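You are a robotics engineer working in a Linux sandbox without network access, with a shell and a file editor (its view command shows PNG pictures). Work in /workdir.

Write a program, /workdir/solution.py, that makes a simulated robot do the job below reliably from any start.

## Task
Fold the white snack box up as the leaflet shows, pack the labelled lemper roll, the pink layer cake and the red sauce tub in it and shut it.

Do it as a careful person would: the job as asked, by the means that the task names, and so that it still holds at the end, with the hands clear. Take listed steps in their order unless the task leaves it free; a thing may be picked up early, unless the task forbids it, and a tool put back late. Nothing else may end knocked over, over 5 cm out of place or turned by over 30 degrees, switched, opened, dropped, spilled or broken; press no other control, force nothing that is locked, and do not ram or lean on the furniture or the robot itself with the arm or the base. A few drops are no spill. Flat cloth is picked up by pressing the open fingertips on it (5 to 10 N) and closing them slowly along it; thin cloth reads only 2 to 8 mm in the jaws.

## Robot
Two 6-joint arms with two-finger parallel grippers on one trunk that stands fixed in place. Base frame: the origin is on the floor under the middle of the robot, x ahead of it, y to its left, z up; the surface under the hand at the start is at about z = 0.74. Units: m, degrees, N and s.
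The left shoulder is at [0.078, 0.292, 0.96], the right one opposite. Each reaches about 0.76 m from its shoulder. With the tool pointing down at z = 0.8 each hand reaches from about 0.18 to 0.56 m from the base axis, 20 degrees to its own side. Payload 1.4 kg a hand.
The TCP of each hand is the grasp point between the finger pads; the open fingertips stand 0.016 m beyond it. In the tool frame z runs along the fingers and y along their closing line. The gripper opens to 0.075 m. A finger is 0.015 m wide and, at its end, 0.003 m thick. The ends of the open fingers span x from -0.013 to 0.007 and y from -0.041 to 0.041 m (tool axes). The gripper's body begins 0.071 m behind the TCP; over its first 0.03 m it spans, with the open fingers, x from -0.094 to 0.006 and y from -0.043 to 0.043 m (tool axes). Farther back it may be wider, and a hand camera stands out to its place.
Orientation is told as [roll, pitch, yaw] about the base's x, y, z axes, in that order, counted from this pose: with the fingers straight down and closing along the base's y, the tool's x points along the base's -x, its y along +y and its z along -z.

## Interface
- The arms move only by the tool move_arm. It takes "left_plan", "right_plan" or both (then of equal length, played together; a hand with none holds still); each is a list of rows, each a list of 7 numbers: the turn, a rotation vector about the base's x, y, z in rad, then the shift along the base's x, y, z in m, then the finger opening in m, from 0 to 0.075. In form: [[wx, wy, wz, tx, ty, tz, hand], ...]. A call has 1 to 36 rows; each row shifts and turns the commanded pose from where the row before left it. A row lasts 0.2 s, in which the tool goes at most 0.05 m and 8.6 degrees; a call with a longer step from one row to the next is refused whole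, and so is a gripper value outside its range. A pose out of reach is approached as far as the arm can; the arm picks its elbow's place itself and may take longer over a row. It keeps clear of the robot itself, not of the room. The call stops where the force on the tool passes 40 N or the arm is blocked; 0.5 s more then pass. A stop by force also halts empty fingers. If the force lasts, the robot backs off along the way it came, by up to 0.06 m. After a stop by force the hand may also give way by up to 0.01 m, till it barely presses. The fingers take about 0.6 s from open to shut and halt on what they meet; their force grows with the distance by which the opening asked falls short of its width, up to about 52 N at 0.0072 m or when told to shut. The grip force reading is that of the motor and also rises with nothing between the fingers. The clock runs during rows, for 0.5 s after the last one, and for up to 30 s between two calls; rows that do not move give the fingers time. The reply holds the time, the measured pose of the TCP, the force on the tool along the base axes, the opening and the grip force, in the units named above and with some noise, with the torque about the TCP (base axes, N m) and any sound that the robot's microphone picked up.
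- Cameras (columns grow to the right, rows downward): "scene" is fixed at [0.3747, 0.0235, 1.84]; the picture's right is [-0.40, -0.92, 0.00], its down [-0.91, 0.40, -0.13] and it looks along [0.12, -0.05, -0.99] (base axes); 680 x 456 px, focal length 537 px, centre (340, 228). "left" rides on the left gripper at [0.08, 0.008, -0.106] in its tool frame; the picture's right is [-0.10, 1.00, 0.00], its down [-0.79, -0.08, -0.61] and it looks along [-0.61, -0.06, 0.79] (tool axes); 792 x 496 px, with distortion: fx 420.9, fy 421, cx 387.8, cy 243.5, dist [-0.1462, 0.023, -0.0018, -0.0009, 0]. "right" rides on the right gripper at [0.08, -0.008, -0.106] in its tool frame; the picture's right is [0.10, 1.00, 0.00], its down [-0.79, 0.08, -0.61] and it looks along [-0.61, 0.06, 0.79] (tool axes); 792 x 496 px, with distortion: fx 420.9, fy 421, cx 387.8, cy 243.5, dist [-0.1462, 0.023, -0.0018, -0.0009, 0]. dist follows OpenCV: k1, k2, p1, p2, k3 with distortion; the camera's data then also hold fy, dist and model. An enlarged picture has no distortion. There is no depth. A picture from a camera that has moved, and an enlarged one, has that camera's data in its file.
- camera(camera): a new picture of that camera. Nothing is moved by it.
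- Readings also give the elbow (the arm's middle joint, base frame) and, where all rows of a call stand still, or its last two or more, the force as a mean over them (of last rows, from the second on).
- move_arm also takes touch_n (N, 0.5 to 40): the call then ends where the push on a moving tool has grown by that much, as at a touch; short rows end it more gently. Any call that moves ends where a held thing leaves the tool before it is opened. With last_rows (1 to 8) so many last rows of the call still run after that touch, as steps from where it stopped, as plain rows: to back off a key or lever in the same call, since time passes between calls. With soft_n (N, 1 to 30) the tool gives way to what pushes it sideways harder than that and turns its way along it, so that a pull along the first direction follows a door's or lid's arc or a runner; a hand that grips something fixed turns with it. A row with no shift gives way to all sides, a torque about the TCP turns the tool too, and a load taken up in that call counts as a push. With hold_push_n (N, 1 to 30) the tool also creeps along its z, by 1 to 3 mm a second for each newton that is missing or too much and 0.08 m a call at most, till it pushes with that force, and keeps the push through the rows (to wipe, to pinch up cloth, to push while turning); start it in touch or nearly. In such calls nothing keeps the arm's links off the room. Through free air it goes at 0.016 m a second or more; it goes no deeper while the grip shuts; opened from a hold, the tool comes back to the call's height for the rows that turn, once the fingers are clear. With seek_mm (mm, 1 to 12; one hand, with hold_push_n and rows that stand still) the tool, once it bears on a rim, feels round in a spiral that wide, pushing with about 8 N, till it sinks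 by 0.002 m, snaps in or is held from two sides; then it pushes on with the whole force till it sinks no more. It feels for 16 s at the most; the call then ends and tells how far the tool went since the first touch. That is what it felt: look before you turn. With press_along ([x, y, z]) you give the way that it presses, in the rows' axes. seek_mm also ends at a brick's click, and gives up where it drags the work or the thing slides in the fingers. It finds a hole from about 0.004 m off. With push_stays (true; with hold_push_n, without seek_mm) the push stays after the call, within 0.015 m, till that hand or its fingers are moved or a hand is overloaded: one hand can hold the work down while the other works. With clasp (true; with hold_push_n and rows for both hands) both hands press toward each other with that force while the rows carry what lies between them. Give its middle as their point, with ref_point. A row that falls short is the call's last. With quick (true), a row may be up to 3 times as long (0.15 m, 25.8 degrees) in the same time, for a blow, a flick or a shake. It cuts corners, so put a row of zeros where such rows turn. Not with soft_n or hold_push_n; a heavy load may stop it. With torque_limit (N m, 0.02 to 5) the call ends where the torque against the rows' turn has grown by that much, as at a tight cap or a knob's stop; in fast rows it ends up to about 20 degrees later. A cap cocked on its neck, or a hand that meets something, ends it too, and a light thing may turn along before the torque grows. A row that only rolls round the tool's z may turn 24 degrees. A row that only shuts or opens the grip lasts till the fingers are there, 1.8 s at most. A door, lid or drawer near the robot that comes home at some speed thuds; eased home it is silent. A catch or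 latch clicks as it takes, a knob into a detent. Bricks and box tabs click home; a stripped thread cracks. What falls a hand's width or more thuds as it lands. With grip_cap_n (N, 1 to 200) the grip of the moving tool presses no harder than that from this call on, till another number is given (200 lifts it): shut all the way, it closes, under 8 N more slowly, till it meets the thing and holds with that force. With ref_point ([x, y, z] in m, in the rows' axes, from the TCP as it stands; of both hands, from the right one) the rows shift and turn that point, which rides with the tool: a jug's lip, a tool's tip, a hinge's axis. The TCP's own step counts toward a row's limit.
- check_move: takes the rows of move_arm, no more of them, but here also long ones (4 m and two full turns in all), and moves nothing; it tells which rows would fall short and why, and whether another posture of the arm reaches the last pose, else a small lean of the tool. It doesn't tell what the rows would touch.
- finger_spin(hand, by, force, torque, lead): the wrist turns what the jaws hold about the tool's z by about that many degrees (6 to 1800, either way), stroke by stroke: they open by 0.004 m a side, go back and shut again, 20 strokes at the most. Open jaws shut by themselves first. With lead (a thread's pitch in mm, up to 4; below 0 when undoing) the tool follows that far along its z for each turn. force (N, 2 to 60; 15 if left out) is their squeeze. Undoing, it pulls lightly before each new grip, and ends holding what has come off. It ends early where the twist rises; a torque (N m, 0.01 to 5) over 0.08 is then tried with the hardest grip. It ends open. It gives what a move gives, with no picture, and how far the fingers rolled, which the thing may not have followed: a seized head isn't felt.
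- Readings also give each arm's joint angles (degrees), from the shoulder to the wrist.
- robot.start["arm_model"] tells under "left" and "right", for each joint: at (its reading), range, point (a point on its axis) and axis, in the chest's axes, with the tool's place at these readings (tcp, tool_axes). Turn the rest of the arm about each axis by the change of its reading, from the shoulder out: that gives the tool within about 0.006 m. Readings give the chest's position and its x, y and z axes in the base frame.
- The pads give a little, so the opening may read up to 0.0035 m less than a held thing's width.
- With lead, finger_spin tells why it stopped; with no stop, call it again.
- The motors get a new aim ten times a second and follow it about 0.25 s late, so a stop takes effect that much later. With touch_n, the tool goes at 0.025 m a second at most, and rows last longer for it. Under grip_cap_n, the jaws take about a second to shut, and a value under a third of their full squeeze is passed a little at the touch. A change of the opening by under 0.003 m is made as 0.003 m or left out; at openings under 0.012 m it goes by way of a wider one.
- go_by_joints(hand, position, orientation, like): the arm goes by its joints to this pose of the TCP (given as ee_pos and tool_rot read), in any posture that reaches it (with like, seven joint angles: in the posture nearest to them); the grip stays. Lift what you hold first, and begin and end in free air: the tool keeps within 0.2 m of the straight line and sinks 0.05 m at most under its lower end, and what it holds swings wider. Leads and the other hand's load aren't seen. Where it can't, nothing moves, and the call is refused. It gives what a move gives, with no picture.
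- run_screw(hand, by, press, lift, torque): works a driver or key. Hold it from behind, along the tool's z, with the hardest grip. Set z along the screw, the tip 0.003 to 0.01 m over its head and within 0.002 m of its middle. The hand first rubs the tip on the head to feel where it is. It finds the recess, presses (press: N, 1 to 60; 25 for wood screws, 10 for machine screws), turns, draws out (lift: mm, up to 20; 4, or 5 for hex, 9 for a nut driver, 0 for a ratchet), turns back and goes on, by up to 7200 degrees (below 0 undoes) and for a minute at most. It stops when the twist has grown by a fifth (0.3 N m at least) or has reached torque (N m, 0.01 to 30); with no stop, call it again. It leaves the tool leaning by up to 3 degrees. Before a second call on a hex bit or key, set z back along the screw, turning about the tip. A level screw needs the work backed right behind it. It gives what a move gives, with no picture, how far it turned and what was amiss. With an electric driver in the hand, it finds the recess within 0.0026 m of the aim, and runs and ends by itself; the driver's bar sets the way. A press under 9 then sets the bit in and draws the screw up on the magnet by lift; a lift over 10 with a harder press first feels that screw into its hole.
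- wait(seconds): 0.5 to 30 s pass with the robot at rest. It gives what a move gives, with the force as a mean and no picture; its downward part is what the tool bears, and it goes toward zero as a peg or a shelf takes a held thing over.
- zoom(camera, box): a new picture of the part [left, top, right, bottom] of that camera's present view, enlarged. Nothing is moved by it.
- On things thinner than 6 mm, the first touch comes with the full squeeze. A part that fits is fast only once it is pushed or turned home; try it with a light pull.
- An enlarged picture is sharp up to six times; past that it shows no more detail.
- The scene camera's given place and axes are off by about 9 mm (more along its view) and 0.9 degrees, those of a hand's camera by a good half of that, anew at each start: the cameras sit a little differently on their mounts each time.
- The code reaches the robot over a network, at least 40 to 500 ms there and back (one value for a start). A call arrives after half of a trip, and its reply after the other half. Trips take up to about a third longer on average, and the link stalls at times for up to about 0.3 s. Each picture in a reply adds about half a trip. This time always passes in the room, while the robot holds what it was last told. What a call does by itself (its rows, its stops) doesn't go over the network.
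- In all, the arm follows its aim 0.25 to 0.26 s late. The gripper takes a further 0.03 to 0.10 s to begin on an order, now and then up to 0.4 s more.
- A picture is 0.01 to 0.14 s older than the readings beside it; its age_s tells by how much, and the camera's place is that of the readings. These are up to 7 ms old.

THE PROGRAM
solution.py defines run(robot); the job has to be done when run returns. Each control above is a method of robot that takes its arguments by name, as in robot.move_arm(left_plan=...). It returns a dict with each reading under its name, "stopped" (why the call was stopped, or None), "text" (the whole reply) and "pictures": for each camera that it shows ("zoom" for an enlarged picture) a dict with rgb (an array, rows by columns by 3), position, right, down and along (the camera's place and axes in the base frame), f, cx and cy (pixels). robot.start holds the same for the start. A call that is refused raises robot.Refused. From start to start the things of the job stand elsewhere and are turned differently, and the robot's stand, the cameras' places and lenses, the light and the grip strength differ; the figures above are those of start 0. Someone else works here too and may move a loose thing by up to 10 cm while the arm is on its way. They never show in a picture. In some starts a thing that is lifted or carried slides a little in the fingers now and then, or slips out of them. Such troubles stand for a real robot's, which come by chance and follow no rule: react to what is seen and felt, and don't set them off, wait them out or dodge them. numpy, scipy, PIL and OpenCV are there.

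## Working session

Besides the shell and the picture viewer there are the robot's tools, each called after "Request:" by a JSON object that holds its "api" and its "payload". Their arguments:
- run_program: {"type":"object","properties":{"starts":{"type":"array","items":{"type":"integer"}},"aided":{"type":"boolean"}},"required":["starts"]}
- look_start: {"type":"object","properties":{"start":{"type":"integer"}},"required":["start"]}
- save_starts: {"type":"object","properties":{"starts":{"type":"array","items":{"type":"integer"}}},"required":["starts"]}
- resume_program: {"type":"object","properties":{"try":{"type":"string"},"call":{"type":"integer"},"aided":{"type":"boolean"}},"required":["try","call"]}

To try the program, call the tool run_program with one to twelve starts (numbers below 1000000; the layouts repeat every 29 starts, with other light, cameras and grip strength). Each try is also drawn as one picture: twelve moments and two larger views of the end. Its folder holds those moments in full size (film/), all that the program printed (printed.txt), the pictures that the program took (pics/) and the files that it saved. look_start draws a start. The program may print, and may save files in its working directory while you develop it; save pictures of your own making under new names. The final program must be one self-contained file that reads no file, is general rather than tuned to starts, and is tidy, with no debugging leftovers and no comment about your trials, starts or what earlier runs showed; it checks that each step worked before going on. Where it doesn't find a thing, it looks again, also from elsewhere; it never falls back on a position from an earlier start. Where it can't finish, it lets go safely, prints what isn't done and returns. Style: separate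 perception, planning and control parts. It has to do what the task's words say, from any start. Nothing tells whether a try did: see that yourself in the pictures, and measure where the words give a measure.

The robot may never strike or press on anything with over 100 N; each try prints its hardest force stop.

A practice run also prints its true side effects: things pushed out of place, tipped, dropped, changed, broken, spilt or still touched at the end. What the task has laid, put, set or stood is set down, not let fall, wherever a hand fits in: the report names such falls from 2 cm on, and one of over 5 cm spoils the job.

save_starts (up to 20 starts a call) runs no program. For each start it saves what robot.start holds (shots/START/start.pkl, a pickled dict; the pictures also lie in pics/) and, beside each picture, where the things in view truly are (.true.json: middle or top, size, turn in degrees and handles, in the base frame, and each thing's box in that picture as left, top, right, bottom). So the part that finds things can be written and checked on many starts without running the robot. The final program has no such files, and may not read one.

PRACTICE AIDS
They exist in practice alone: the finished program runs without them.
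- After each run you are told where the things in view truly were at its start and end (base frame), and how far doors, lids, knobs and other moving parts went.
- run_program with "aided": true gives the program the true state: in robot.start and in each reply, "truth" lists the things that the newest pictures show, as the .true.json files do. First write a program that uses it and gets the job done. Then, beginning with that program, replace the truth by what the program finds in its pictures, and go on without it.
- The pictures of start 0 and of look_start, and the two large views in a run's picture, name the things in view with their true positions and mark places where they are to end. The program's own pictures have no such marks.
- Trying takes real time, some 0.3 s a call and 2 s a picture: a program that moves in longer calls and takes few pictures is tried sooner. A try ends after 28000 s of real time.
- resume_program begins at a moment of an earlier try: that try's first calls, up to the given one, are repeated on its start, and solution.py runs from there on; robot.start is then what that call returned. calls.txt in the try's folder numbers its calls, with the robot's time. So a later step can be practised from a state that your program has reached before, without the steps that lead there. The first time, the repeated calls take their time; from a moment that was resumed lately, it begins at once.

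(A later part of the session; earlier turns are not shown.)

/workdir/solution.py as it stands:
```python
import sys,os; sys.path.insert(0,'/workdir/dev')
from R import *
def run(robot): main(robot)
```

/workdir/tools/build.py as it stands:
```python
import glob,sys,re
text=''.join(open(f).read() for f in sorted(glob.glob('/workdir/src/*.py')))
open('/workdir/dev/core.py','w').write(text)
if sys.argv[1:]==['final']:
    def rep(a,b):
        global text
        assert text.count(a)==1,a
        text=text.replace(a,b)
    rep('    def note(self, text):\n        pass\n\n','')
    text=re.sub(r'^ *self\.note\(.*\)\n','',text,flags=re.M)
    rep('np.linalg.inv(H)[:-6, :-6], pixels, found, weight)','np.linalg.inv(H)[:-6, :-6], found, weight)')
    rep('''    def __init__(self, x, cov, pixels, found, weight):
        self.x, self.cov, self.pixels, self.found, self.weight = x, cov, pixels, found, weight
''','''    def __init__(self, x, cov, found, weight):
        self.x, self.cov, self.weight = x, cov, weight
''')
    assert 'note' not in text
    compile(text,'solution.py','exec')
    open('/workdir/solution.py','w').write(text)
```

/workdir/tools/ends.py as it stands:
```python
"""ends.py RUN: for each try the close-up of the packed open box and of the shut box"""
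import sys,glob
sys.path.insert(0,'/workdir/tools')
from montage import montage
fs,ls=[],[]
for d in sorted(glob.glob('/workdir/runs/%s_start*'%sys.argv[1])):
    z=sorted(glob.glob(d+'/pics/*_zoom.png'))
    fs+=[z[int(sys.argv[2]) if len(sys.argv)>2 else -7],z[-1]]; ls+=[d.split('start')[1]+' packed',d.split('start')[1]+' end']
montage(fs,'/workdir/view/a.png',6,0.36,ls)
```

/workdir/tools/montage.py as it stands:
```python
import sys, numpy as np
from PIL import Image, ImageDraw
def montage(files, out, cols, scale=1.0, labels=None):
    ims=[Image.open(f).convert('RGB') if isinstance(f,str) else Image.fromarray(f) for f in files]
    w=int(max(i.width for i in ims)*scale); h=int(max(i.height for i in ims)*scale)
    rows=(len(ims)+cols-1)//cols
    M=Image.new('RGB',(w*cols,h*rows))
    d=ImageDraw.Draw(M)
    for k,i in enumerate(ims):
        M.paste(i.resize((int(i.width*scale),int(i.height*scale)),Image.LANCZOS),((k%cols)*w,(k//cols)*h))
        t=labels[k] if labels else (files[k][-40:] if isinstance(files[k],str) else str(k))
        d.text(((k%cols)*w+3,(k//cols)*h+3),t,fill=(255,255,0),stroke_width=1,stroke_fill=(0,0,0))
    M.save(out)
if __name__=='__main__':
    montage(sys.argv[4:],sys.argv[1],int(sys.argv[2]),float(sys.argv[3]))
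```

Request:
{"api": "run_program", "payload": {"starts": [401,353,380,438,324,313,439,488], "aided": true}}

```text
start 401: the program ran to its end; ended at 731 s after 367 calls; force stops 0; side effects: none; picture: runs/146_start401/film.png
truly, at the start (base frame, m): white snack box middle [0.46, -0.228, 0.741], turned -72.0 degrees; labelled lemper roll middle [0.509, 0.155, 0.757], turned 0.0 degrees; white snack box inside top [0.464, -0.226, 0.743], turned -72.0 degrees; pink layer cake middle [0.685, 0.035, 0.751], turned -47.0 degrees; red sauce tub middle [0.491, -0.54, 0.753], turned 104.0 degrees; white snack box front wall middle [0.371, -0.256, 0.741], turned to 0.0 degrees (shut 90.0, open 0.0); white snack box left front ear middle [0.334, -0.14, 0.741], turned to -0.0 degrees (shut 90.0, open 0.0); white snack box right front ear middle [0.41, -0.373, 0.741], turned to -0.0 degrees (shut 90.0, open 0.0); white snack box left outer wall middle [0.42, -0.103, 0.741], turned to 0.0 degrees (shut 90.0, open 0.0); white snack box right outer wall middle [0.501, -0.352, 0.741], turned to 0.0 degrees (shut 90.0, open 0.0); white snack box left wall top middle [0.409, -0.069, 0.741], turned to 0.0 degrees (shut 90.0, open 0.0); white snack box right wall top middle [0.512, -0.386, 0.741], turned to 0.0 degrees (shut 90.0, open 0.0); white snack box left inner wall middle [0.398, -0.035, 0.741], turned to 0.0 degrees (shut 90.0, open 0.0); white snack box right inner wall middle [0.523, -0.42, 0.741], turned to 0.0 degrees (shut 90.0, open 0.0); white snack box back wall middle [0.55, -0.198, 0.741], turned to -0.0 degrees (shut 90.0, open 0.0); white snack box left back ear middle [0.511, -0.082, 0.741], turned to 0.0 degrees (shut 90.0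, open 0.0)
truly, at the end (base frame, m): white snack box middle [0.428, 0.023, 0.741], turned -86.0 degrees; white snack box left wall top middle [0.421, 0.118, 0.807], turned to 88.4 degrees (shut 90.0, open 0.0); white snack box left front ear middle [0.387, 0.115, 0.773], turned to 89.5 degrees (shut 90.0, open 0.0); white snack box right wall top middle [0.436, -0.072, 0.807], turned to 89.7 degrees (shut 90.0, open 0.0); white snack box left outer wall middle [0.421, 0.121, 0.774], turned to 89.6 degrees (shut 90.0, open 0.0); white snack box left inner wall middle [0.422, 0.114, 0.775], turned to 91.0 degrees (shut 90.0, open 0.0); white snack box left lid wing middle [0.422, 0.109, 0.78], turned to 91.1 degrees (shut 90.0, open 0.0); white snack box right outer wall middle [0.436, -0.076, 0.774], turned to 89.6 degrees (shut 90.0, open 0.0); white snack box right inner wall middle [0.435, -0.068, 0.775], turned to 89.6 degrees (shut 90.0, open 0.0); white snack box right lid wing middle [0.436, -0.064, 0.78], turned to 89.1 degrees (shut 90.0, open 0.0); white snack box front wall middle [0.367, 0.018, 0.774], turned to 89.2 degrees (shut 90.0, open 0.0); white snack box tuck flap middle [0.37, 0.018, 0.773], turned to 88.6 degrees (shut 90.0, open 0.0)
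truly, parts that move: white snack box front wall turns from 90 (shut) to 0 (open) degrees: 0 at the start, -3.3 to 116.8 on the way, 89.2 at the end; white snack box left front ear turns from 90 (shut) to 0 (open) degrees: -0 at the start, -0 to 91.5 on the way, 89.5 at the end; white snack box right front ear turns from 90 (shut) to 0 (open) degrees: -0 at the start, -0 to 91.1 on the way, 89.5 at the end; white snack box left outer wall turns from 90 (shut) to 0 (open) degrees: 0 at the start, 0 to 90.4 on the way, 89.6 at the end; white snack box right outer wall turns from 90 (shut) to 0 (open) degrees: 0 at the start, -2.2 to 90 on the way, 89.6 at the end; white snack box left wall top turns from 90 (shut) to 0 (open) degrees: 0 at the start, 0 to 90.8 on the way, 88.4 at the end; white snack box right wall top turns from 90 (shut) to 0 (open) degrees: 0 at the start, 0 to 91.9 on the way, 89.7 at the end; white snack box left inner wall turns from 90 (shut) to 0 (open) degrees: 0 at the start, 0 to 111.7 on the way, 91 at the end
ok | setbacks 0 | lid=91.0? flap=88.6

start 353: the program ran to its end; ended at 680 s after 373 calls; force stops 1, the hardest at 40 N; side effects: none; picture: runs/146_start353/film.png
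truly, at the start (base frame, m): white snack box middle [0.445, -0.192, 0.741], turned -10.0 degrees; labelled lemper roll middle [0.243, 0.081, 0.757], turned -167.0 degrees; white snack box inside top [0.446, -0.188, 0.743], turned -10.0 degrees; pink layer cake middle [0.246, 0.201, 0.751], turned -155.0 degrees; red sauce tub middle [0.401, -0.572, 0.753], turned 132.0 degrees; white snack box left front ear middle [0.308, -0.262, 0.741], turned to -0.0 degrees (shut 90.0, open 0.0); white snack box left lid wing middle [0.369, 0.012, 0.741], turned to 0.0 degrees (shut 90.0, open 0.0); white snack box left back ear middle [0.341, -0.079, 0.741], turned to 0.0 degrees (shut 90.0, open 0.0); white snack box front wall middle [0.429, -0.284, 0.741], turned to 0.0 degrees (shut 90.0, open 0.0); white snack box left outer wall middle [0.316, -0.169, 0.741], turned to 0.0 degrees (shut 90.0, open 0.0); white snack box left inner wall middle [0.246, -0.156, 0.741], turned to 0.0 degrees (shut 90.0, open 0.0); white snack box left wall top middle [0.281, -0.163, 0.741], turned to 0.0 degrees (shut 90.0, open 0.0); white snack box lid middle [0.478, -0.008, 0.741], turned to -0.0 degrees (shut 90.0, open 0.0); white snack box back wall middle [0.462, -0.099, 0.741], turned to -0.0 degrees (shut 90.0, open 0.0); white snack box tuck flap middle [0.494, 0.079, 0.741], turned to -0.0 degrees (shut 90.0, open 0.0); white snack box right front ear middle [0.549, -0.305, 0.741], turned to -0.0 degrees (shut 90.0, open 0.0)
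truly, at the end (base frame, m): white snack box middle [0.425, 0.005, 0.741], turned -87.0 degrees; white snack box left wall top middle [0.42, 0.1, 0.807], turned to 88.1 degrees (shut 90.0, open 0.0); white snack box left front ear middle [0.386, 0.098, 0.773], turned to 89.5 degrees (shut 90.0, open 0.0); white snack box left outer wall middle [0.42, 0.103, 0.774], turned to 89.6 degrees (shut 90.0, open 0.0); white snack box right front ear middle [0.396, -0.092, 0.773], turned to 89.5 degrees (shut 90.0, open 0.0); white snack box right wall top middle [0.43, -0.09, 0.807], turned to 87.8 degrees (shut 90.0, open 0.0); white snack box left inner wall middle [0.421, 0.096, 0.775], turned to 91.3 degrees (shut 90.0, open 0.0); white snack box left lid wing middle [0.421, 0.092, 0.78], turned to 90.6 degrees (shut 90.0, open 0.0); white snack box right outer wall middle [0.431, -0.093, 0.774], turned to 89.6 degrees (shut 90.0, open 0.0); white snack box right inner wall middle [0.43, -0.086, 0.775], turned to 91.5 degrees (shut 90.0, open 0.0); white snack box right lid wing middle [0.43, -0.082, 0.78], turned to 90.9 degrees (shut 90.0, open 0.0); white snack box front wall middle [0.364, 0.002, 0.774], turned to 89.2 degrees (shut 90.0, open 0.0); white snack box tuck flap middle [0.367, 0.002, 0.773], turned to 88.6 degrees (shut 90.0, open 0.0); white snack box lid middle [0.426, 0.005, 0.804], turned to 91.0 degrees (shut 90.0, open 0.0)
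truly, parts that move: white snack box left front ear turns from 90 (shut) to 0 (open) degrees: -0 at the start, -0 to 90.9 on the way, 89.5 at the end; white snack box left lid wing turns from 90 (shut) to 0 (open) degrees: 0 at the start, 0 to 172 on the way, 90.6 at the end; white snack box left back ear turns from 90 (shut) to 0 (open) degrees: 0 at the start, -0.8 to 115.4 on the way, 89.6 at the end; white snack box front wall turns from 90 (shut) to 0 (open) degrees: 0 at the start, -4.3 to 117.3 on the way, 89.2 at the end; white snack box left outer wall turns from 90 (shut) to 0 (open) degrees: 0 at the start, 0 to 90.3 on the way, 89.6 at the end; white snack box left inner wall turns from 90 (shut) to 0 (open) degrees: 0 at the start, 0 to 118.3 on the way, 91.3 at the end; white snack box left wall top turns from 90 (shut) to 0 (open) degrees: 0 at the start, 0 to 90.4 on the way, 88.1 at the end; white snack box lid turns from 90 (shut) to 0 (open) degrees: -0 at the start, -4.7 to 91.1 on the way, 91 at the end
ok | setbacks 0 | lid=91.0? flap=88.6?

start 380: the program ran to its end; ended at 725 s after 417 calls; force stops 1, the hardest at 40 N; side effects: none; picture: runs/146_start380/film.png
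truly, at the start (base frame, m): white snack box middle [0.321, -0.121, 0.741], turned -111.0 degrees; labelled lemper roll middle [0.46, 0.319, 0.757], turned -119.0 degrees; white snack box inside top [0.325, -0.122, 0.743], turned -111.0 degrees; pink layer cake middle [0.229, 0.192, 0.751], turned -141.0 degrees; red sauce tub middle [0.331, -0.39, 0.753], turned 122.0 degrees; white snack box left inner wall middle [0.395, 0.067, 0.741], turned to 0.0 degrees (shut 90.0, open 0.0); white snack box left front ear middle [0.28, 0.027, 0.741], turned to -0.0 degrees (shut 90.0, open 0.0); white snack box left wall top middle [0.382, 0.034, 0.741], turned to 0.0 degrees (shut 90.0, open 0.0); white snack box left outer wall middle [0.369, 0.001, 0.741], turned to 0.0 degrees (shut 90.0, open 0.0); white snack box left back ear middle [0.452, -0.041, 0.741], turned to 0.0 degrees (shut 90.0, open 0.0); white snack box right outer wall middle [0.273, -0.243, 0.741], turned to 0.0 degrees (shut 90.0, open 0.0); white snack box front wall middle [0.234, -0.087, 0.741], turned to 0.0 degrees (shut 90.0, open 0.0); white snack box right wall top middle [0.26, -0.276, 0.741], turned to 0.0 degrees (shut 90.0, open 0.0); white snack box right front ear middle [0.19, -0.201, 0.741], turned to -0.0 degrees (shut 90.0, open 0.0); white snack box right back ear middle [0.363, -0.269, 0.741], turned to 0.0 degrees (shut 90.0, open 0.0); white snack box right inner wall middle [0.247, -0.309, 0.741], turned to 0.0 degrees (shut 90.0, open 0.0)
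truly, at the end (base frame, m): white snack box middle [0.434, 0.013, 0.741], turned -87.0 degrees; white snack box left wall top middle [0.429, 0.108, 0.807], turned to 86.5 degrees (shut 90.0, open 0.0); white snack box left front ear middle [0.395, 0.106, 0.773], turned to 89.5 degrees (shut 90.0, open 0.0); white snack box left outer wall middle [0.429, 0.111, 0.774], turned to 89.6 degrees (shut 90.0, open 0.0); white snack box right wall top middle [0.44, -0.082, 0.807], turned to 88.5 degrees (shut 90.0, open 0.0); white snack box right front ear middle [0.405, -0.084, 0.773], turned to 89.5 degrees (shut 90.0, open 0.0); white snack box left inner wall middle [0.429, 0.104, 0.775], turned to 92.9 degrees (shut 90.0, open 0.0); white snack box left lid wing middle [0.43, 0.099, 0.78], turned to 91.2 degrees (shut 90.0, open 0.0); white snack box right outer wall middle [0.44, -0.086, 0.774], turned to 89.6 degrees (shut 90.0, open 0.0); white snack box right inner wall middle [0.439, -0.078, 0.775], turned to 90.9 degrees (shut 90.0, open 0.0); white snack box right lid wing middle [0.44, -0.073, 0.78], turned to 91.4 degrees (shut 90.0, open 0.0); white snack box front wall middle [0.373, 0.009, 0.774], turned to 89.2 degrees (shut 90.0, open 0.0); white snack box tuck flap middle [0.376, 0.01, 0.773], turned to 88.6 degrees (shut 90.0, open 0.0); white snack box lid middle [0.435, 0.013, 0.804], turned to 91.0 degrees (shut 90.0, open 0.0)
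truly, parts that move: white snack box left inner wall turns from 90 (shut) to 0 (open) degrees: 0 at the start, 0 to 110.1 on the way, 92.9 at the end; white snack box left front ear turns from 90 (shut) to 0 (open) degrees: -0 at the start, -0 to 90.8 on the way, 89.5 at the end; white snack box left wall top turns from 90 (shut) to 0 (open) degrees: 0 at the start, 0 to 90.5 on the way, 86.5 at the end; white snack box left outer wall turns from 90 (shut) to 0 (open) degrees: 0 at the start, -2.1 to 90 on the way, 89.6 at the end; white snack box left back ear turns from 90 (shut) to 0 (open) degrees: 0 at the start, -2.3 to 105.1 on the way, 89.6 at the end; white snack box right outer wall turns from 90 (shut) to 0 (open) degrees: 0 at the start, 0 to 90.4 on the way, 89.6 at the end; white snack box front wall turns from 90 (shut) to 0 (open) degrees: 0 at the start, -3 to 117.1 on the way, 89.2 at the end; white snack box right wall top turns from 90 (shut) to 0 (open) degrees: 0 at the start, 0 to 90.6 on the way, 88.5 at the end
ok | setbacks 2 | lid=91.0? flap=88.6?

start 438: the program ran to its end; ended at 696 s after 373 calls; force stops 2, the hardest at 40 N; side effects: none; picture: runs/146_start438/film.png
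truly, at the start (base frame, m): white snack box middle [0.321, -0.121, 0.741], turned -111.0 degrees; labelled lemper roll middle [0.46, 0.319, 0.757], turned -119.0 degrees; white snack box inside top [0.325, -0.122, 0.743], turned -111.0 degrees; pink layer cake middle [0.229, 0.192, 0.751], turned -141.0 degrees; red sauce tub middle [0.331, -0.39, 0.753], turned 122.0 degrees; white snack box right back ear middle [0.363, -0.269, 0.741], turned to 0.0 degrees (shut 90.0, open 0.0); white snack box right outer wall middle [0.273, -0.243, 0.741], turned to 0.0 degrees (shut 90.0, open 0.0); white snack box left inner wall middle [0.395, 0.067, 0.741], turned to 0.0 degrees (shut 90.0, open 0.0); white snack box right wall top middle [0.26, -0.276, 0.741], turned to 0.0 degrees (shut 90.0, open 0.0); white snack box left front ear middle [0.28, 0.027, 0.741], turned to -0.0 degrees (shut 90.0, open 0.0); white snack box left wall top middle [0.382, 0.034, 0.741], turned to 0.0 degrees (shut 90.0, open 0.0); white snack box back wall middle [0.409, -0.155, 0.741], turned to -0.0 degrees (shut 90.0, open 0.0); white snack box left outer wall middle [0.369, 0.001, 0.741], turned to 0.0 degrees (shut 90.0, open 0.0); white snack box right inner wall middle [0.247, -0.309, 0.741], turned to 0.0 degrees (shut 90.0, open 0.0); white snack box right lid wing middle [0.455, -0.293, 0.741], turned to 0.0 degrees (shut 90.0, open 0.0); white snack box right front ear middle [0.19, -0.201, 0.741], turned to -0.0 degrees (shut 90.0, open 0.0)
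truly, at the end (base frame, m): white snack box middle [0.437, 0.012, 0.741], turned -87.0 degrees; white snack box left wall top middle [0.432, 0.107, 0.807], turned to 86.7 degrees (shut 90.0, open 0.0); white snack box left front ear middle [0.397, 0.105, 0.773], turned to 89.5 degrees (shut 90.0, open 0.0); white snack box right front ear middle [0.408, -0.085, 0.773], turned to 89.5 degrees (shut 90.0, open 0.0); white snack box right wall top middle [0.442, -0.083, 0.807], turned to 87.5 degrees (shut 90.0, open 0.0); white snack box left outer wall middle [0.431, 0.111, 0.774], turned to 89.6 degrees (shut 90.0, open 0.0); white snack box left inner wall middle [0.432, 0.103, 0.775], turned to 92.7 degrees (shut 90.0, open 0.0); white snack box left lid wing middle [0.433, 0.098, 0.78], turned to 91.9 degrees (shut 90.0, open 0.0); white snack box right outer wall middle [0.442, -0.086, 0.774], turned to 89.6 degrees (shut 90.0, open 0.0); white snack box right inner wall middle [0.442, -0.079, 0.775], turned to 91.9 degrees (shut 90.0, open 0.0); white snack box right lid wing middle [0.442, -0.074, 0.78], turned to 92.2 degrees (shut 90.0, open 0.0); white snack box front wall middle [0.375, 0.009, 0.774], turned to 89.2 degrees (shut 90.0, open 0.0); white snack box tuck flap middle [0.378, 0.009, 0.773], turned to 88.6 degrees (shut 90.0, open 0.0); white snack box lid middle [0.437, 0.012, 0.804], turned to 91.0 degrees (shut 90.0, open 0.0)
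truly, parts that move: white snack box right back ear turns from 90 (shut) to 0 (open) degrees: 0 at the start, 0 to 120.8 on the way, 89.5 at the end; white snack box right outer wall turns from 90 (shut) to 0 (open) degrees: 0 at the start, 0 to 90.4 on the way, 89.6 at the end; white snack box left inner wall turns from 90 (shut) to 0 (open) degrees: 0 at the start, 0 to 109.9 on the way, 92.7 at the end; white snack box right wall top turns from 90 (shut) to 0 (open) degrees: 0 at the start, 0 to 90.2 on the way, 87.5 at the end; white snack box left front ear turns from 90 (shut) to 0 (open) degrees: -0 at the start, -0.1 to 91 on the way, 89.5 at the end; white snack box left wall top turns from 90 (shut) to 0 (open) degrees: 0 at the start, 0 to 89.6 on the way, 86.7 at the end; white snack box back wall turns from 90 (shut) to 0 (open) degrees: -0 at the start, -0 to 138.8 on the way, 91.1 at the end; white snack box left outer wall turns from 90 (shut) to 0 (open) degrees: 0 at the start, -1.9 to 90 on the way, 89.6 at the end
ok | setbacks 0 | lid=91.0? flap=88.6?

start 324: the program ran to its end; ended at 686 s after 363 calls; force stops 0; side effects: none; picture: runs/146_start324/film.png
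truly, at the start (base frame, m): white snack box middle [0.445, -0.192, 0.741], turned -10.0 degrees; labelled lemper roll middle [0.243, 0.081, 0.757], turned -167.0 degrees; white snack box inside top [0.446, -0.188, 0.743], turned -10.0 degrees; pink layer cake middle [0.246, 0.201, 0.751], turned -155.0 degrees; red sauce tub middle [0.401, -0.572, 0.753], turned 132.0 degrees; white snack box left front ear middle [0.308, -0.262, 0.741], turned to -0.0 degrees (shut 90.0, open 0.0); white snack box left outer wall middle [0.316, -0.169, 0.741], turned to 0.0 degrees (shut 90.0, open 0.0); white snack box left lid wing middle [0.369, 0.012, 0.741], turned to 0.0 degrees (shut 90.0, open 0.0); white snack box left back ear middle [0.341, -0.079, 0.741], turned to 0.0 degrees (shut 90.0, open 0.0); white snack box left wall top middle [0.281, -0.163, 0.741], turned to 0.0 degrees (shut 90.0, open 0.0); white snack box left inner wall middle [0.246, -0.156, 0.741], turned to 0.0 degrees (shut 90.0, open 0.0); white snack box front wall middle [0.429, -0.284, 0.741], turned to 0.0 degrees (shut 90.0, open 0.0); white snack box lid middle [0.478, -0.008, 0.741], turned to -0.0 degrees (shut 90.0, open 0.0); white snack box back wall middle [0.462, -0.099, 0.741], turned to -0.0 degrees (shut 90.0, open 0.0); white snack box tuck flap middle [0.494, 0.079, 0.741], turned to -0.0 degrees (shut 90.0, open 0.0); white snack box right front ear middle [0.549, -0.305, 0.741], turned to -0.0 degrees (shut 90.0, open 0.0)
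truly, at the end (base frame, m): white snack box middle [0.423, 0.005, 0.741], turned -87.0 degrees; white snack box left wall top middle [0.418, 0.1, 0.807], turned to 87.5 degrees (shut 90.0, open 0.0); white snack box left front ear middle [0.383, 0.098, 0.773], turned to 89.5 degrees (shut 90.0, open 0.0); white snack box left outer wall middle [0.417, 0.104, 0.774], turned to 89.6 degrees (shut 90.0, open 0.0); white snack box right front ear middle [0.394, -0.092, 0.773], turned to 89.5 degrees (shut 90.0, open 0.0); white snack box right wall top middle [0.428, -0.09, 0.807], turned to 88.9 degrees (shut 90.0, open 0.0); white snack box left inner wall middle [0.418, 0.097, 0.775], turned to 91.9 degrees (shut 90.0, open 0.0); white snack box left lid wing middle [0.419, 0.092, 0.78], turned to 90.2 degrees (shut 90.0, open 0.0); white snack box right outer wall middle [0.428, -0.093, 0.774], turned to 89.6 degrees (shut 90.0, open 0.0); white snack box right inner wall middle [0.428, -0.086, 0.775], turned to 90.4 degrees (shut 90.0, open 0.0); white snack box right lid wing middle [0.428, -0.081, 0.78], turned to 90.8 degrees (shut 90.0, open 0.0); white snack box front wall middle [0.361, 0.002, 0.774], turned to 89.2 degrees (shut 90.0, open 0.0); white snack box tuck flap middle [0.364, 0.002, 0.773], turned to 88.6 degrees (shut 90.0, open 0.0); white snack box lid middle [0.423, 0.005, 0.804], turned to 91.0 degrees (shut 90.0, open 0.0)
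truly, parts that move: white snack box left front ear turns from 90 (shut) to 0 (open) degrees: -0 at the start, -0 to 91.4 on the way, 89.5 at the end; white snack box left outer wall turns from 90 (shut) to 0 (open) degrees: 0 at the start, 0 to 90.3 on the way, 89.6 at the end; white snack box left lid wing turns from 90 (shut) to 0 (open) degrees: 0 at the start, 0 to 172 on the way, 90.2 at the end; white snack box left back ear turns from 90 (shut) to 0 (open) degrees: 0 at the start, -1.3 to 117.8 on the way, 89.6 at the end; white snack box left wall top turns from 90 (shut) to 0 (open) degrees: 0 at the start, 0 to 90.5 on the way, 87.5 at the end; white snack box left inner wall turns from 90 (shut) to 0 (open) degrees: 0 at the start, 0 to 117.1 on the way, 91.9 at the end; white snack box front wall turns from 90 (shut) to 0 (open) degrees: 0 at the start, -3.8 to 117 on the way, 89.2 at the end; white snack box lid turns from 90 (shut) to 0 (open) degrees: -0 at the start, -5.2 to 91.1 on the way, 91 at the end
ok | setbacks 0 | lid=91.0? flap=88.6?

start 313: the program ran to its end; ended at 781 s after 381 calls; force stops 1, the hardest at 40 N; side effects: none; picture: runs/146_start313/film.png
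truly, at the start (base frame, m): white snack box middle [0.436, -0.026, 0.741], turned -89.0 degrees; labelled lemper roll middle [0.455, 0.276, 0.757], turned 97.0 degrees; white snack box inside top [0.44, -0.026, 0.743], turned -89.0 degrees; pink layer cake middle [0.618, 0.223, 0.751], turned -148.0 degrees; red sauce tub middle [0.487, -0.347, 0.753], turned -147.0 degrees; white snack box right front ear middle [0.346, -0.15, 0.741], turned to -0.0 degrees (shut 90.0, open 0.0); white snack box right outer wall middle [0.439, -0.157, 0.741], turned to 0.0 degrees (shut 90.0, open 0.0); white snack box right wall top middle [0.439, -0.192, 0.741], turned to 0.0 degrees (shut 90.0, open 0.0); white snack box right inner wall middle [0.44, -0.228, 0.741], turned to 0.0 degrees (shut 90.0, open 0.0); white snack box front wall middle [0.342, -0.027, 0.741], turned to 0.0 degrees (shut 90.0, open 0.0); white snack box right back ear middle [0.531, -0.146, 0.741], turned to 0.0 degrees (shut 90.0, open 0.0); white snack box back wall middle [0.53, -0.024, 0.741], turned to -0.0 degrees (shut 90.0, open 0.0); white snack box left front ear middle [0.341, 0.095, 0.741], turned to -0.0 degrees (shut 90.0, open 0.0); white snack box right lid wing middle [0.625, -0.133, 0.741], turned to 0.0 degrees (shut 90.0, open 0.0); white snack box left outer wall middle [0.434, 0.105, 0.741], turned to 0.0 degrees (shut 90.0, open 0.0); white snack box lid middle [0.623, -0.022, 0.741], turned to -0.0 degrees (shut 90.0, open 0.0)
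truly, at the end (base frame, m): white snack box middle [0.425, 0.0, 0.741], turned -88.0 degrees; white snack box left wall top middle [0.422, 0.095, 0.807], turned to 87.7 degrees (shut 90.0, open 0.0); white snack box right wall top middle [0.429, -0.095, 0.807], turned to 87.8 degrees (shut 90.0, open 0.0); white snack box left front ear middle [0.387, 0.094, 0.773], turned to 89.5 degrees (shut 90.0, open 0.0); white snack box left outer wall middle [0.422, 0.098, 0.774], turned to 89.6 degrees (shut 90.0, open 0.0); white snack box right outer wall middle [0.429, -0.099, 0.774], turned to 89.6 degrees (shut 90.0, open 0.0); white snack box left inner wall middle [0.422, 0.091, 0.775], turned to 91.7 degrees (shut 90.0, open 0.0); white snack box right inner wall middle [0.428, -0.091, 0.775], turned to 91.6 degrees (shut 90.0, open 0.0); white snack box left lid wing middle [0.423, 0.087, 0.78], turned to 90.6 degrees (shut 90.0, open 0.0); white snack box right lid wing middle [0.429, -0.087, 0.78], turned to 89.9 degrees (shut 90.0, open 0.0); white snack box front wall middle [0.363, -0.002, 0.774], turned to 89.2 degrees (shut 90.0, open 0.0); white snack box tuck flap middle [0.366, -0.002, 0.773], turned to 88.6 degrees (shut 90.0, open 0.0)
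truly, parts that move: white snack box right front ear turns from 90 (shut) to 0 (open) degrees: -0 at the start, -0 to 91.5 on the way, 89.5 at the end; white snack box right outer wall turns from 90 (shut) to 0 (open) degrees: 0 at the start, -1.9 to 90 on the way, 89.6 at the end; white snack box right wall top turns from 90 (shut) to 0 (open) degrees: 0 at the start, 0 to 89.8 on the way, 87.8 at the end; white snack box right inner wall turns from 90 (shut) to 0 (open) degrees: 0 at the start, 0 to 109.9 on the way, 91.6 at the end; white snack box front wall turns from 90 (shut) to 0 (open) degrees: 0 at the start, -4.3 to 116.9 on the way, 89.2 at the end; white snack box right back ear turns from 90 (shut) to 0 (open) degrees: 0 at the start, -3.1 to 106.1 on the way, 89.5 at the end; white snack box back wall turns from 90 (shut) to 0 (open) degrees: -0 at the start, -0 to 139 on the way, 91.2 at the end; white snack box left front ear turns from 90 (shut) to 0 (open) degrees: -0 at the start, -0 to 91.5 on the way, 89.5 at the end
ok | setbacks 0 | lid=91.0? flap=88.6

start 439: the program ran to its end; ended at 731 s after 391 calls; force stops 0; side effects: none; picture: runs/146_start439/film.png
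truly, at the start (base frame, m): white snack box middle [0.437, -0.145, 0.741], turned -152.0 degrees; labelled lemper roll middle [0.506, 0.13, 0.757], turned 96.0 degrees; white snack box inside top [0.439, -0.149, 0.743], turned -152.0 degrees; pink layer cake middle [0.65, 0.2, 0.751], turned -111.0 degrees; red sauce tub middle [0.35, -0.476, 0.753], turned -108.0 degrees; white snack box right back ear middle [0.372, -0.285, 0.741], turned to 0.0 degrees (shut 90.0, open 0.0); white snack box right outer wall middle [0.322, -0.207, 0.741], turned to 0.0 degrees (shut 90.0, open 0.0); white snack box right wall top middle [0.29, -0.223, 0.741], turned to 0.0 degrees (shut 90.0, open 0.0); white snack box right inner wall middle [0.259, -0.24, 0.741], turned to 0.0 degrees (shut 90.0, open 0.0); white snack box right lid wing middle [0.426, -0.363, 0.741], turned to 0.0 degrees (shut 90.0, open 0.0); white snack box right front ear middle [0.286, -0.121, 0.741], turned to -0.0 degrees (shut 90.0, open 0.0); white snack box back wall middle [0.481, -0.229, 0.741], turned to -0.0 degrees (shut 90.0, open 0.0); white snack box lid middle [0.524, -0.31, 0.741], turned to -0.0 degrees (shut 90.0, open 0.0); white snack box front wall middle [0.394, -0.063, 0.741], turned to 0.0 degrees (shut 90.0, open 0.0); white snack box tuck flap middle [0.566, -0.389, 0.741], turned to -0.0 degrees (shut 90.0, open 0.0); white snack box left back ear middle [0.589, -0.17, 0.741], turned to 0.0 degrees (shut 90.0, open 0.0)
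truly, at the end (base frame, m): white snack box middle [0.422, 0.012, 0.741], turned -86.0 degrees; white snack box left wall top middle [0.416, 0.107, 0.807], turned to 89.7 degrees (shut 90.0, open 0.0); white snack box right front ear middle [0.394, -0.085, 0.773], turned to 89.5 degrees (shut 90.0, open 0.0); white snack box right wall top middle [0.428, -0.083, 0.807], turned to 88.1 degrees (shut 90.0, open 0.0); white snack box left outer wall middle [0.416, 0.11, 0.774], turned to 89.6 degrees (shut 90.0, open 0.0); white snack box left inner wall middle [0.416, 0.103, 0.775], turned to 89.7 degrees (shut 90.0, open 0.0); white snack box right outer wall middle [0.429, -0.087, 0.774], turned to 89.6 degrees (shut 90.0, open 0.0); white snack box left lid wing middle [0.417, 0.098, 0.78], turned to 91.3 degrees (shut 90.0, open 0.0); white snack box right inner wall middle [0.428, -0.079, 0.775], turned to 91.3 degrees (shut 90.0, open 0.0); white snack box right lid wing middle [0.428, -0.075, 0.78], turned to 89.1 degrees (shut 90.0, open 0.0); white snack box front wall middle [0.36, 0.008, 0.774], turned to 89.2 degrees (shut 90.0, open 0.0); white snack box tuck flap middle [0.363, 0.008, 0.773], turned to 88.6 degrees (shut 90.0, open 0.0)
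truly, parts that move: white snack box right back ear turns from 90 (shut) to 0 (open) degrees: 0 at the start, 0 to 121.2 on the way, 89.5 at the end; white snack box right outer wall turns from 90 (shut) to 0 (open) degrees: 0 at the start, -1.8 to 90.4 on the way, 89.6 at the end; white snack box right wall top turns from 90 (shut) to 0 (open) degrees: 0 at the start, 0 to 90.3 on the way, 88.1 at the end; white snack box right inner wall turns from 90 (shut) to 0 (open) degrees: 0 at the start, 0 to 121.3 on the way, 91.3 at the end; white snack box right lid wing turns from 90 (shut) to 0 (open) degrees: 0 at the start, 0 to 172 on the way, 89.1 at the end; white snack box right front ear turns from 90 (shut) to 0 (open) degrees: -0 at the start, -0 to 91.7 on the way, 89.5 at the end; white snack box back wall turns from 90 (shut) to 0 (open) degrees: -0 at the start, -0 to 138.9 on the way, 91.2 at the end; white snack box lid turns from 90 (shut) to 0 (open) degrees: -0 at the start, -4.2 to 91.1 on the way, 91 at the end
ok | setbacks 1 | lid=91.0? flap=88.6?

start 488: the program ran to its end; ended at 845 s after 398 calls; force stops 0; side effects: none; picture: runs/146_start488/film.png
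truly, at the start (base frame, m): white snack box middle [0.46, -0.228, 0.741], turned -72.0 degrees; labelled lemper roll middle [0.509, 0.155, 0.757], turned 0.0 degrees; white snack box inside top [0.464, -0.226, 0.743], turned -72.0 degrees; pink layer cake middle [0.685, 0.035, 0.751], turned -47.0 degrees; red sauce tub middle [0.491, -0.54, 0.753], turned 104.0 degrees; white snack box front wall middle [0.371, -0.256, 0.741], turned to 0.0 degrees (shut 90.0, open 0.0); white snack box right front ear middle [0.41, -0.373, 0.741], turned to -0.0 degrees (shut 90.0, open 0.0); white snack box left front ear middle [0.334, -0.14, 0.741], turned to -0.0 degrees (shut 90.0, open 0.0); white snack box right outer wall middle [0.501, -0.352, 0.741], turned to 0.0 degrees (shut 90.0, open 0.0); white snack box right wall top middle [0.512, -0.386, 0.741], turned to 0.0 degrees (shut 90.0, open 0.0); white snack box left outer wall middle [0.42, -0.103, 0.741], turned to 0.0 degrees (shut 90.0, open 0.0); white snack box right inner wall middle [0.523, -0.42, 0.741], turned to 0.0 degrees (shut 90.0, open 0.0); white snack box left wall top middle [0.409, -0.069, 0.741], turned to 0.0 degrees (shut 90.0, open 0.0); white snack box back wall middle [0.55, -0.198, 0.741], turned to -0.0 degrees (shut 90.0, open 0.0); white snack box right back ear middle [0.586, -0.315, 0.741], turned to 0.0 degrees (shut 90.0, open 0.0); white snack box left inner wall middle [0.398, -0.035, 0.741], turned to 0.0 degrees (shut 90.0, open 0.0)
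truly, at the end (base frame, m): white snack box middle [0.424, 0.025, 0.741], turned -86.0 degrees; white snack box left wall top middle [0.417, 0.12, 0.807], turned to 87.8 degrees (shut 90.0, open 0.0); white snack box left front ear middle [0.383, 0.117, 0.773], turned to 89.5 degrees (shut 90.0, open 0.0); white snack box left outer wall middle [0.417, 0.123, 0.774], turned to 89.6 degrees (shut 90.0, open 0.0); white snack box right front ear middle [0.396, -0.073, 0.773], turned to 89.5 degrees (shut 90.0, open 0.0); white snack box right wall top middle [0.431, -0.07, 0.807], turned to 88.9 degrees (shut 90.0, open 0.0); white snack box left inner wall middle [0.417, 0.116, 0.775], turned to 91.6 degrees (shut 90.0, open 0.0); white snack box left lid wing middle [0.418, 0.111, 0.78], turned to 91.5 degrees (shut 90.0, open 0.0); white snack box right outer wall middle [0.431, -0.074, 0.774], turned to 89.6 degrees (shut 90.0, open 0.0); white snack box right inner wall middle [0.43, -0.067, 0.775], turned to 90.5 degrees (shut 90.0, open 0.0); white snack box right lid wing middle [0.43, -0.061, 0.78], turned to 91.9 degrees (shut 90.0, open 0.0); white snack box front wall middle [0.362, 0.02, 0.774], turned to 89.2 degrees (shut 90.0, open 0.0); white snack box tuck flap middle [0.365, 0.02, 0.773], turned to 88.6 degrees (shut 90.0, open 0.0); white snack box lid middle [0.424, 0.025, 0.804], turned to 91.0 degrees (shut 90.0, open 0.0)
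truly, parts that move: white snack box front wall turns from 90 (shut) to 0 (open) degrees: 0 at the start, -3.6 to 116.5 on the way, 89.2 at the end; white snack box right front ear turns from 90 (shut) to 0 (open) degrees: -0 at the start, -0 to 91.7 on the way, 89.5 at the end; white snack box left front ear turns from 90 (shut) to 0 (open) degrees: -0 at the start, -0 to 91.8 on the way, 89.5 at the end; white snack box right outer wall turns from 90 (shut) to 0 (open) degrees: 0 at the start, -2.2 to 90.4 on the way, 89.6 at the end; white snack box right wall top turns from 90 (shut) to 0 (open) degrees: 0 at the start, 0 to 91.1 on the way, 88.9 at the end; white snack box left outer wall turns from 90 (shut) to 0 (open) degrees: 0 at the start, 0 to 90.4 on the way, 89.6 at the end; white snack box right inner wall turns from 90 (shut) to 0 (open) degrees: 0 at the start, 0 to 109.8 on the way, 90.5 at the end; white snack box left wall top turns from 90 (shut) to 0 (open) degrees: 0 at the start, -0.2 to 90.3 on the way, 87.8 at the end
ok | setbacks 1 | lid=91.0? flap=88.6
```

```bash
cd /workdir; for s in 401 353 380 438 324 313 439 488; do echo "--- $s"; awk '/^== /{st=$2} /setback:|passed its limit/{print "["st"] " substr($0,1,200)}' runs/146_start$s/log.txt; done; rm -f view/a.png; python3 tools/ends.py 146
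```

```text
--- 401
--- 353
[9]   NOTE 229 stopped in row 1 (right hand): the force on the tool passed its limit at 40 N (the readings are from after the stop); the commanded pose is now the measured one
--- 380
[9]   NOTE 250 stopped in row 1 (left hand): the force on the tool passed its limit at 40 N (the readings are from after the stop); the commanded pose is now the measured one
[11] #264 setback: the lemper roll is not where it was box d(-9,13,1) | 
[12] #313 setback: stopped in row 1 (left hand): the held thing left the tool; the commanded pose is now the measured one l(-160,-28,114)F(-0,0,-0)o55 box d(-9,13,1) | 
--- 438
[8]   NOTE 213 stopped in row 1 (right hand): the force on the tool passed its limit at 40 N (the readings are from after the stop); the commanded pose is now the measured one
[9]   NOTE 232 stopped in row 1 (left hand): the force on the tool passed its limit at 40 N (the readings are from after the stop); the commanded pose is now the measured one
--- 324
--- 313
[9]   NOTE 246 stopped in row 1 (right hand): the force on the tool passed its limit at 40 N (the readings are from after the stop); the commanded pose is now the measured one
--- 439
[11] #258 setback: the lemper roll is not in the fingers l(-166,-27,113)F(-0,-1,2)o55 box d(-9,-6,1) | 
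--- 488
[11] #264 setback: the lemper roll is not where it was box d(-21,-3,3) | 
```

View /workdir/view/a.png

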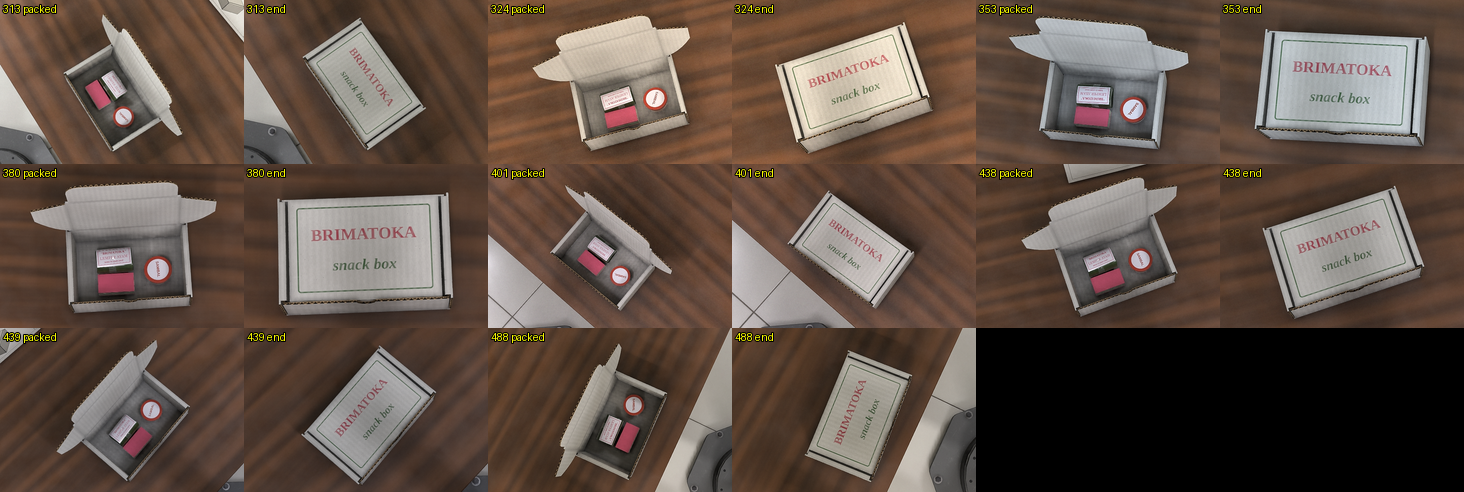

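```bash
cd /workdir; python3 tools/build.py final; wc -l solution.py; awk 'length>120{print FILENAME": "FNR}' solution.py; grep -n "note\|truth\|open(\|pickle\|\.save\|imwrite" solution.py | head; python3 -c "import ast;ast.parse(open('solution.py').read())"; python3 -m pyflakes solution.py 2>&1 | head; cp solution.py /tmp/solution147.py; cp solution.py dev/solution147.py; rm -rf /tmp/src147; cp -r src /tmp/src147; grep -n "#" solution.py | grep -v "# ---" | cut -c1-140; tail -45 solution.py
```

```text
2777 solution.py
python3.13: No module named pyflakes
17:# Geometry
102:# The arms: yaw, shoulder, elbow, wrist pitch, wrist yaw, roll
167:# The carton. Its frame: x to the right wall, y to the lid, z up from the table; lengths in mm.
320:# The snacks. A snack's frame has x across it, y along it and z up from its foot; lengths in mm.
369:# The robot's shape, as convex pieces given by their corners
421:# Perception
952:# Planning: poses, reach and clearance
1129:# Planning: strokes that fold the card
1410:WING_PASSES = 86.5  # a wing that is bent less than this comes down on the top of the side wall
1458:# Planning: sliding the flat blank
1460:FOLLOWS = 0.75  # the share of the fingertips' way that the blank goes along with
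1556:# Planning: moving the snacks
1560:MOST_LEAN = 49  # beyond it the hand's camera meets the table
1561:# Ways into the box that leave room for the hand: x, y, the hand's heading from the box's y, its lean and its tilt.
1761:# Control
1931:# Looking
2037:# The job
2071:    # Moving the hands
2142:    # Finding things
2226:    # Moving the snacks
2380:    # Bringing the blank to the bench
2411:    # Folding
        self.retire(hand)
        if angle < 82:
            self.estimate.expect_bend('flap', 82, 4)
            raise Setback('the lid is not shut')

    def shut_lid(self, side):
        """A lid whose flap is in the box already is only pressed home."""
        if self.carton.bends['lid'] < 70:
            self.tuck_flap(side)
        else:
            self.look_at_box(0.012, 3)
            self.travel(HAND_AT[side], plan_shutting(self.carton, side, 70)[0].relaxed().shifted(0.05 * Z))
        self.press_lid(side)
        self.check_lid(side)


def job_steps(job):
    """The steps in the leaflet's order. The ears are folded first on the side whose wall is rolled in last."""
    def first():
        return -job.bench.side

    return ([('find the box and the snacks', job.survey), ('lay the blank out', job.lay_out),
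             ('raise the front and back walls', job.raise_walls)]
            + [('fold a %s in' % ear, lambda ear=ear, sign=sign: job.fold_ear(ear, sign * first()))
               for sign in (1, -1) for ear in ('back ear', 'front ear')]
            + [('set the back wall upright', lambda: job.right_back_wall(-first())),
               ('roll the first side wall in', lambda: job.roll_side_wall(-first())),
               ('roll the second side wall in', lambda: job.roll_side_wall(first())),
               ('let the box go', job.release_box)]
            + [('pack the %s' % snack.name, lambda snack=snack: job.pack(snack.name)) for snack in SNACKS]
            + [('bend the tuck flap', lambda: job.fold_flap(1)), ('bend the right wing', lambda: job.fold_wing(1)),
               ('bend the left wing', lambda: job.fold_wing(-1)), ('shut the lid', lambda: job.shut_lid(-1))])


def run(robot):
    job = Job(robot)
    steps = job_steps(job)
    for index, (_, step) in enumerate(steps):
        try:
            job.persist(step)
        except Exception as trouble:
            print('Gave up: %s. Not done: %s.' % (trouble, '; '.join(name for name, _ in steps[index:])))
            job.give_up()
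            return
    print('The box is folded, packed and shut.')
```

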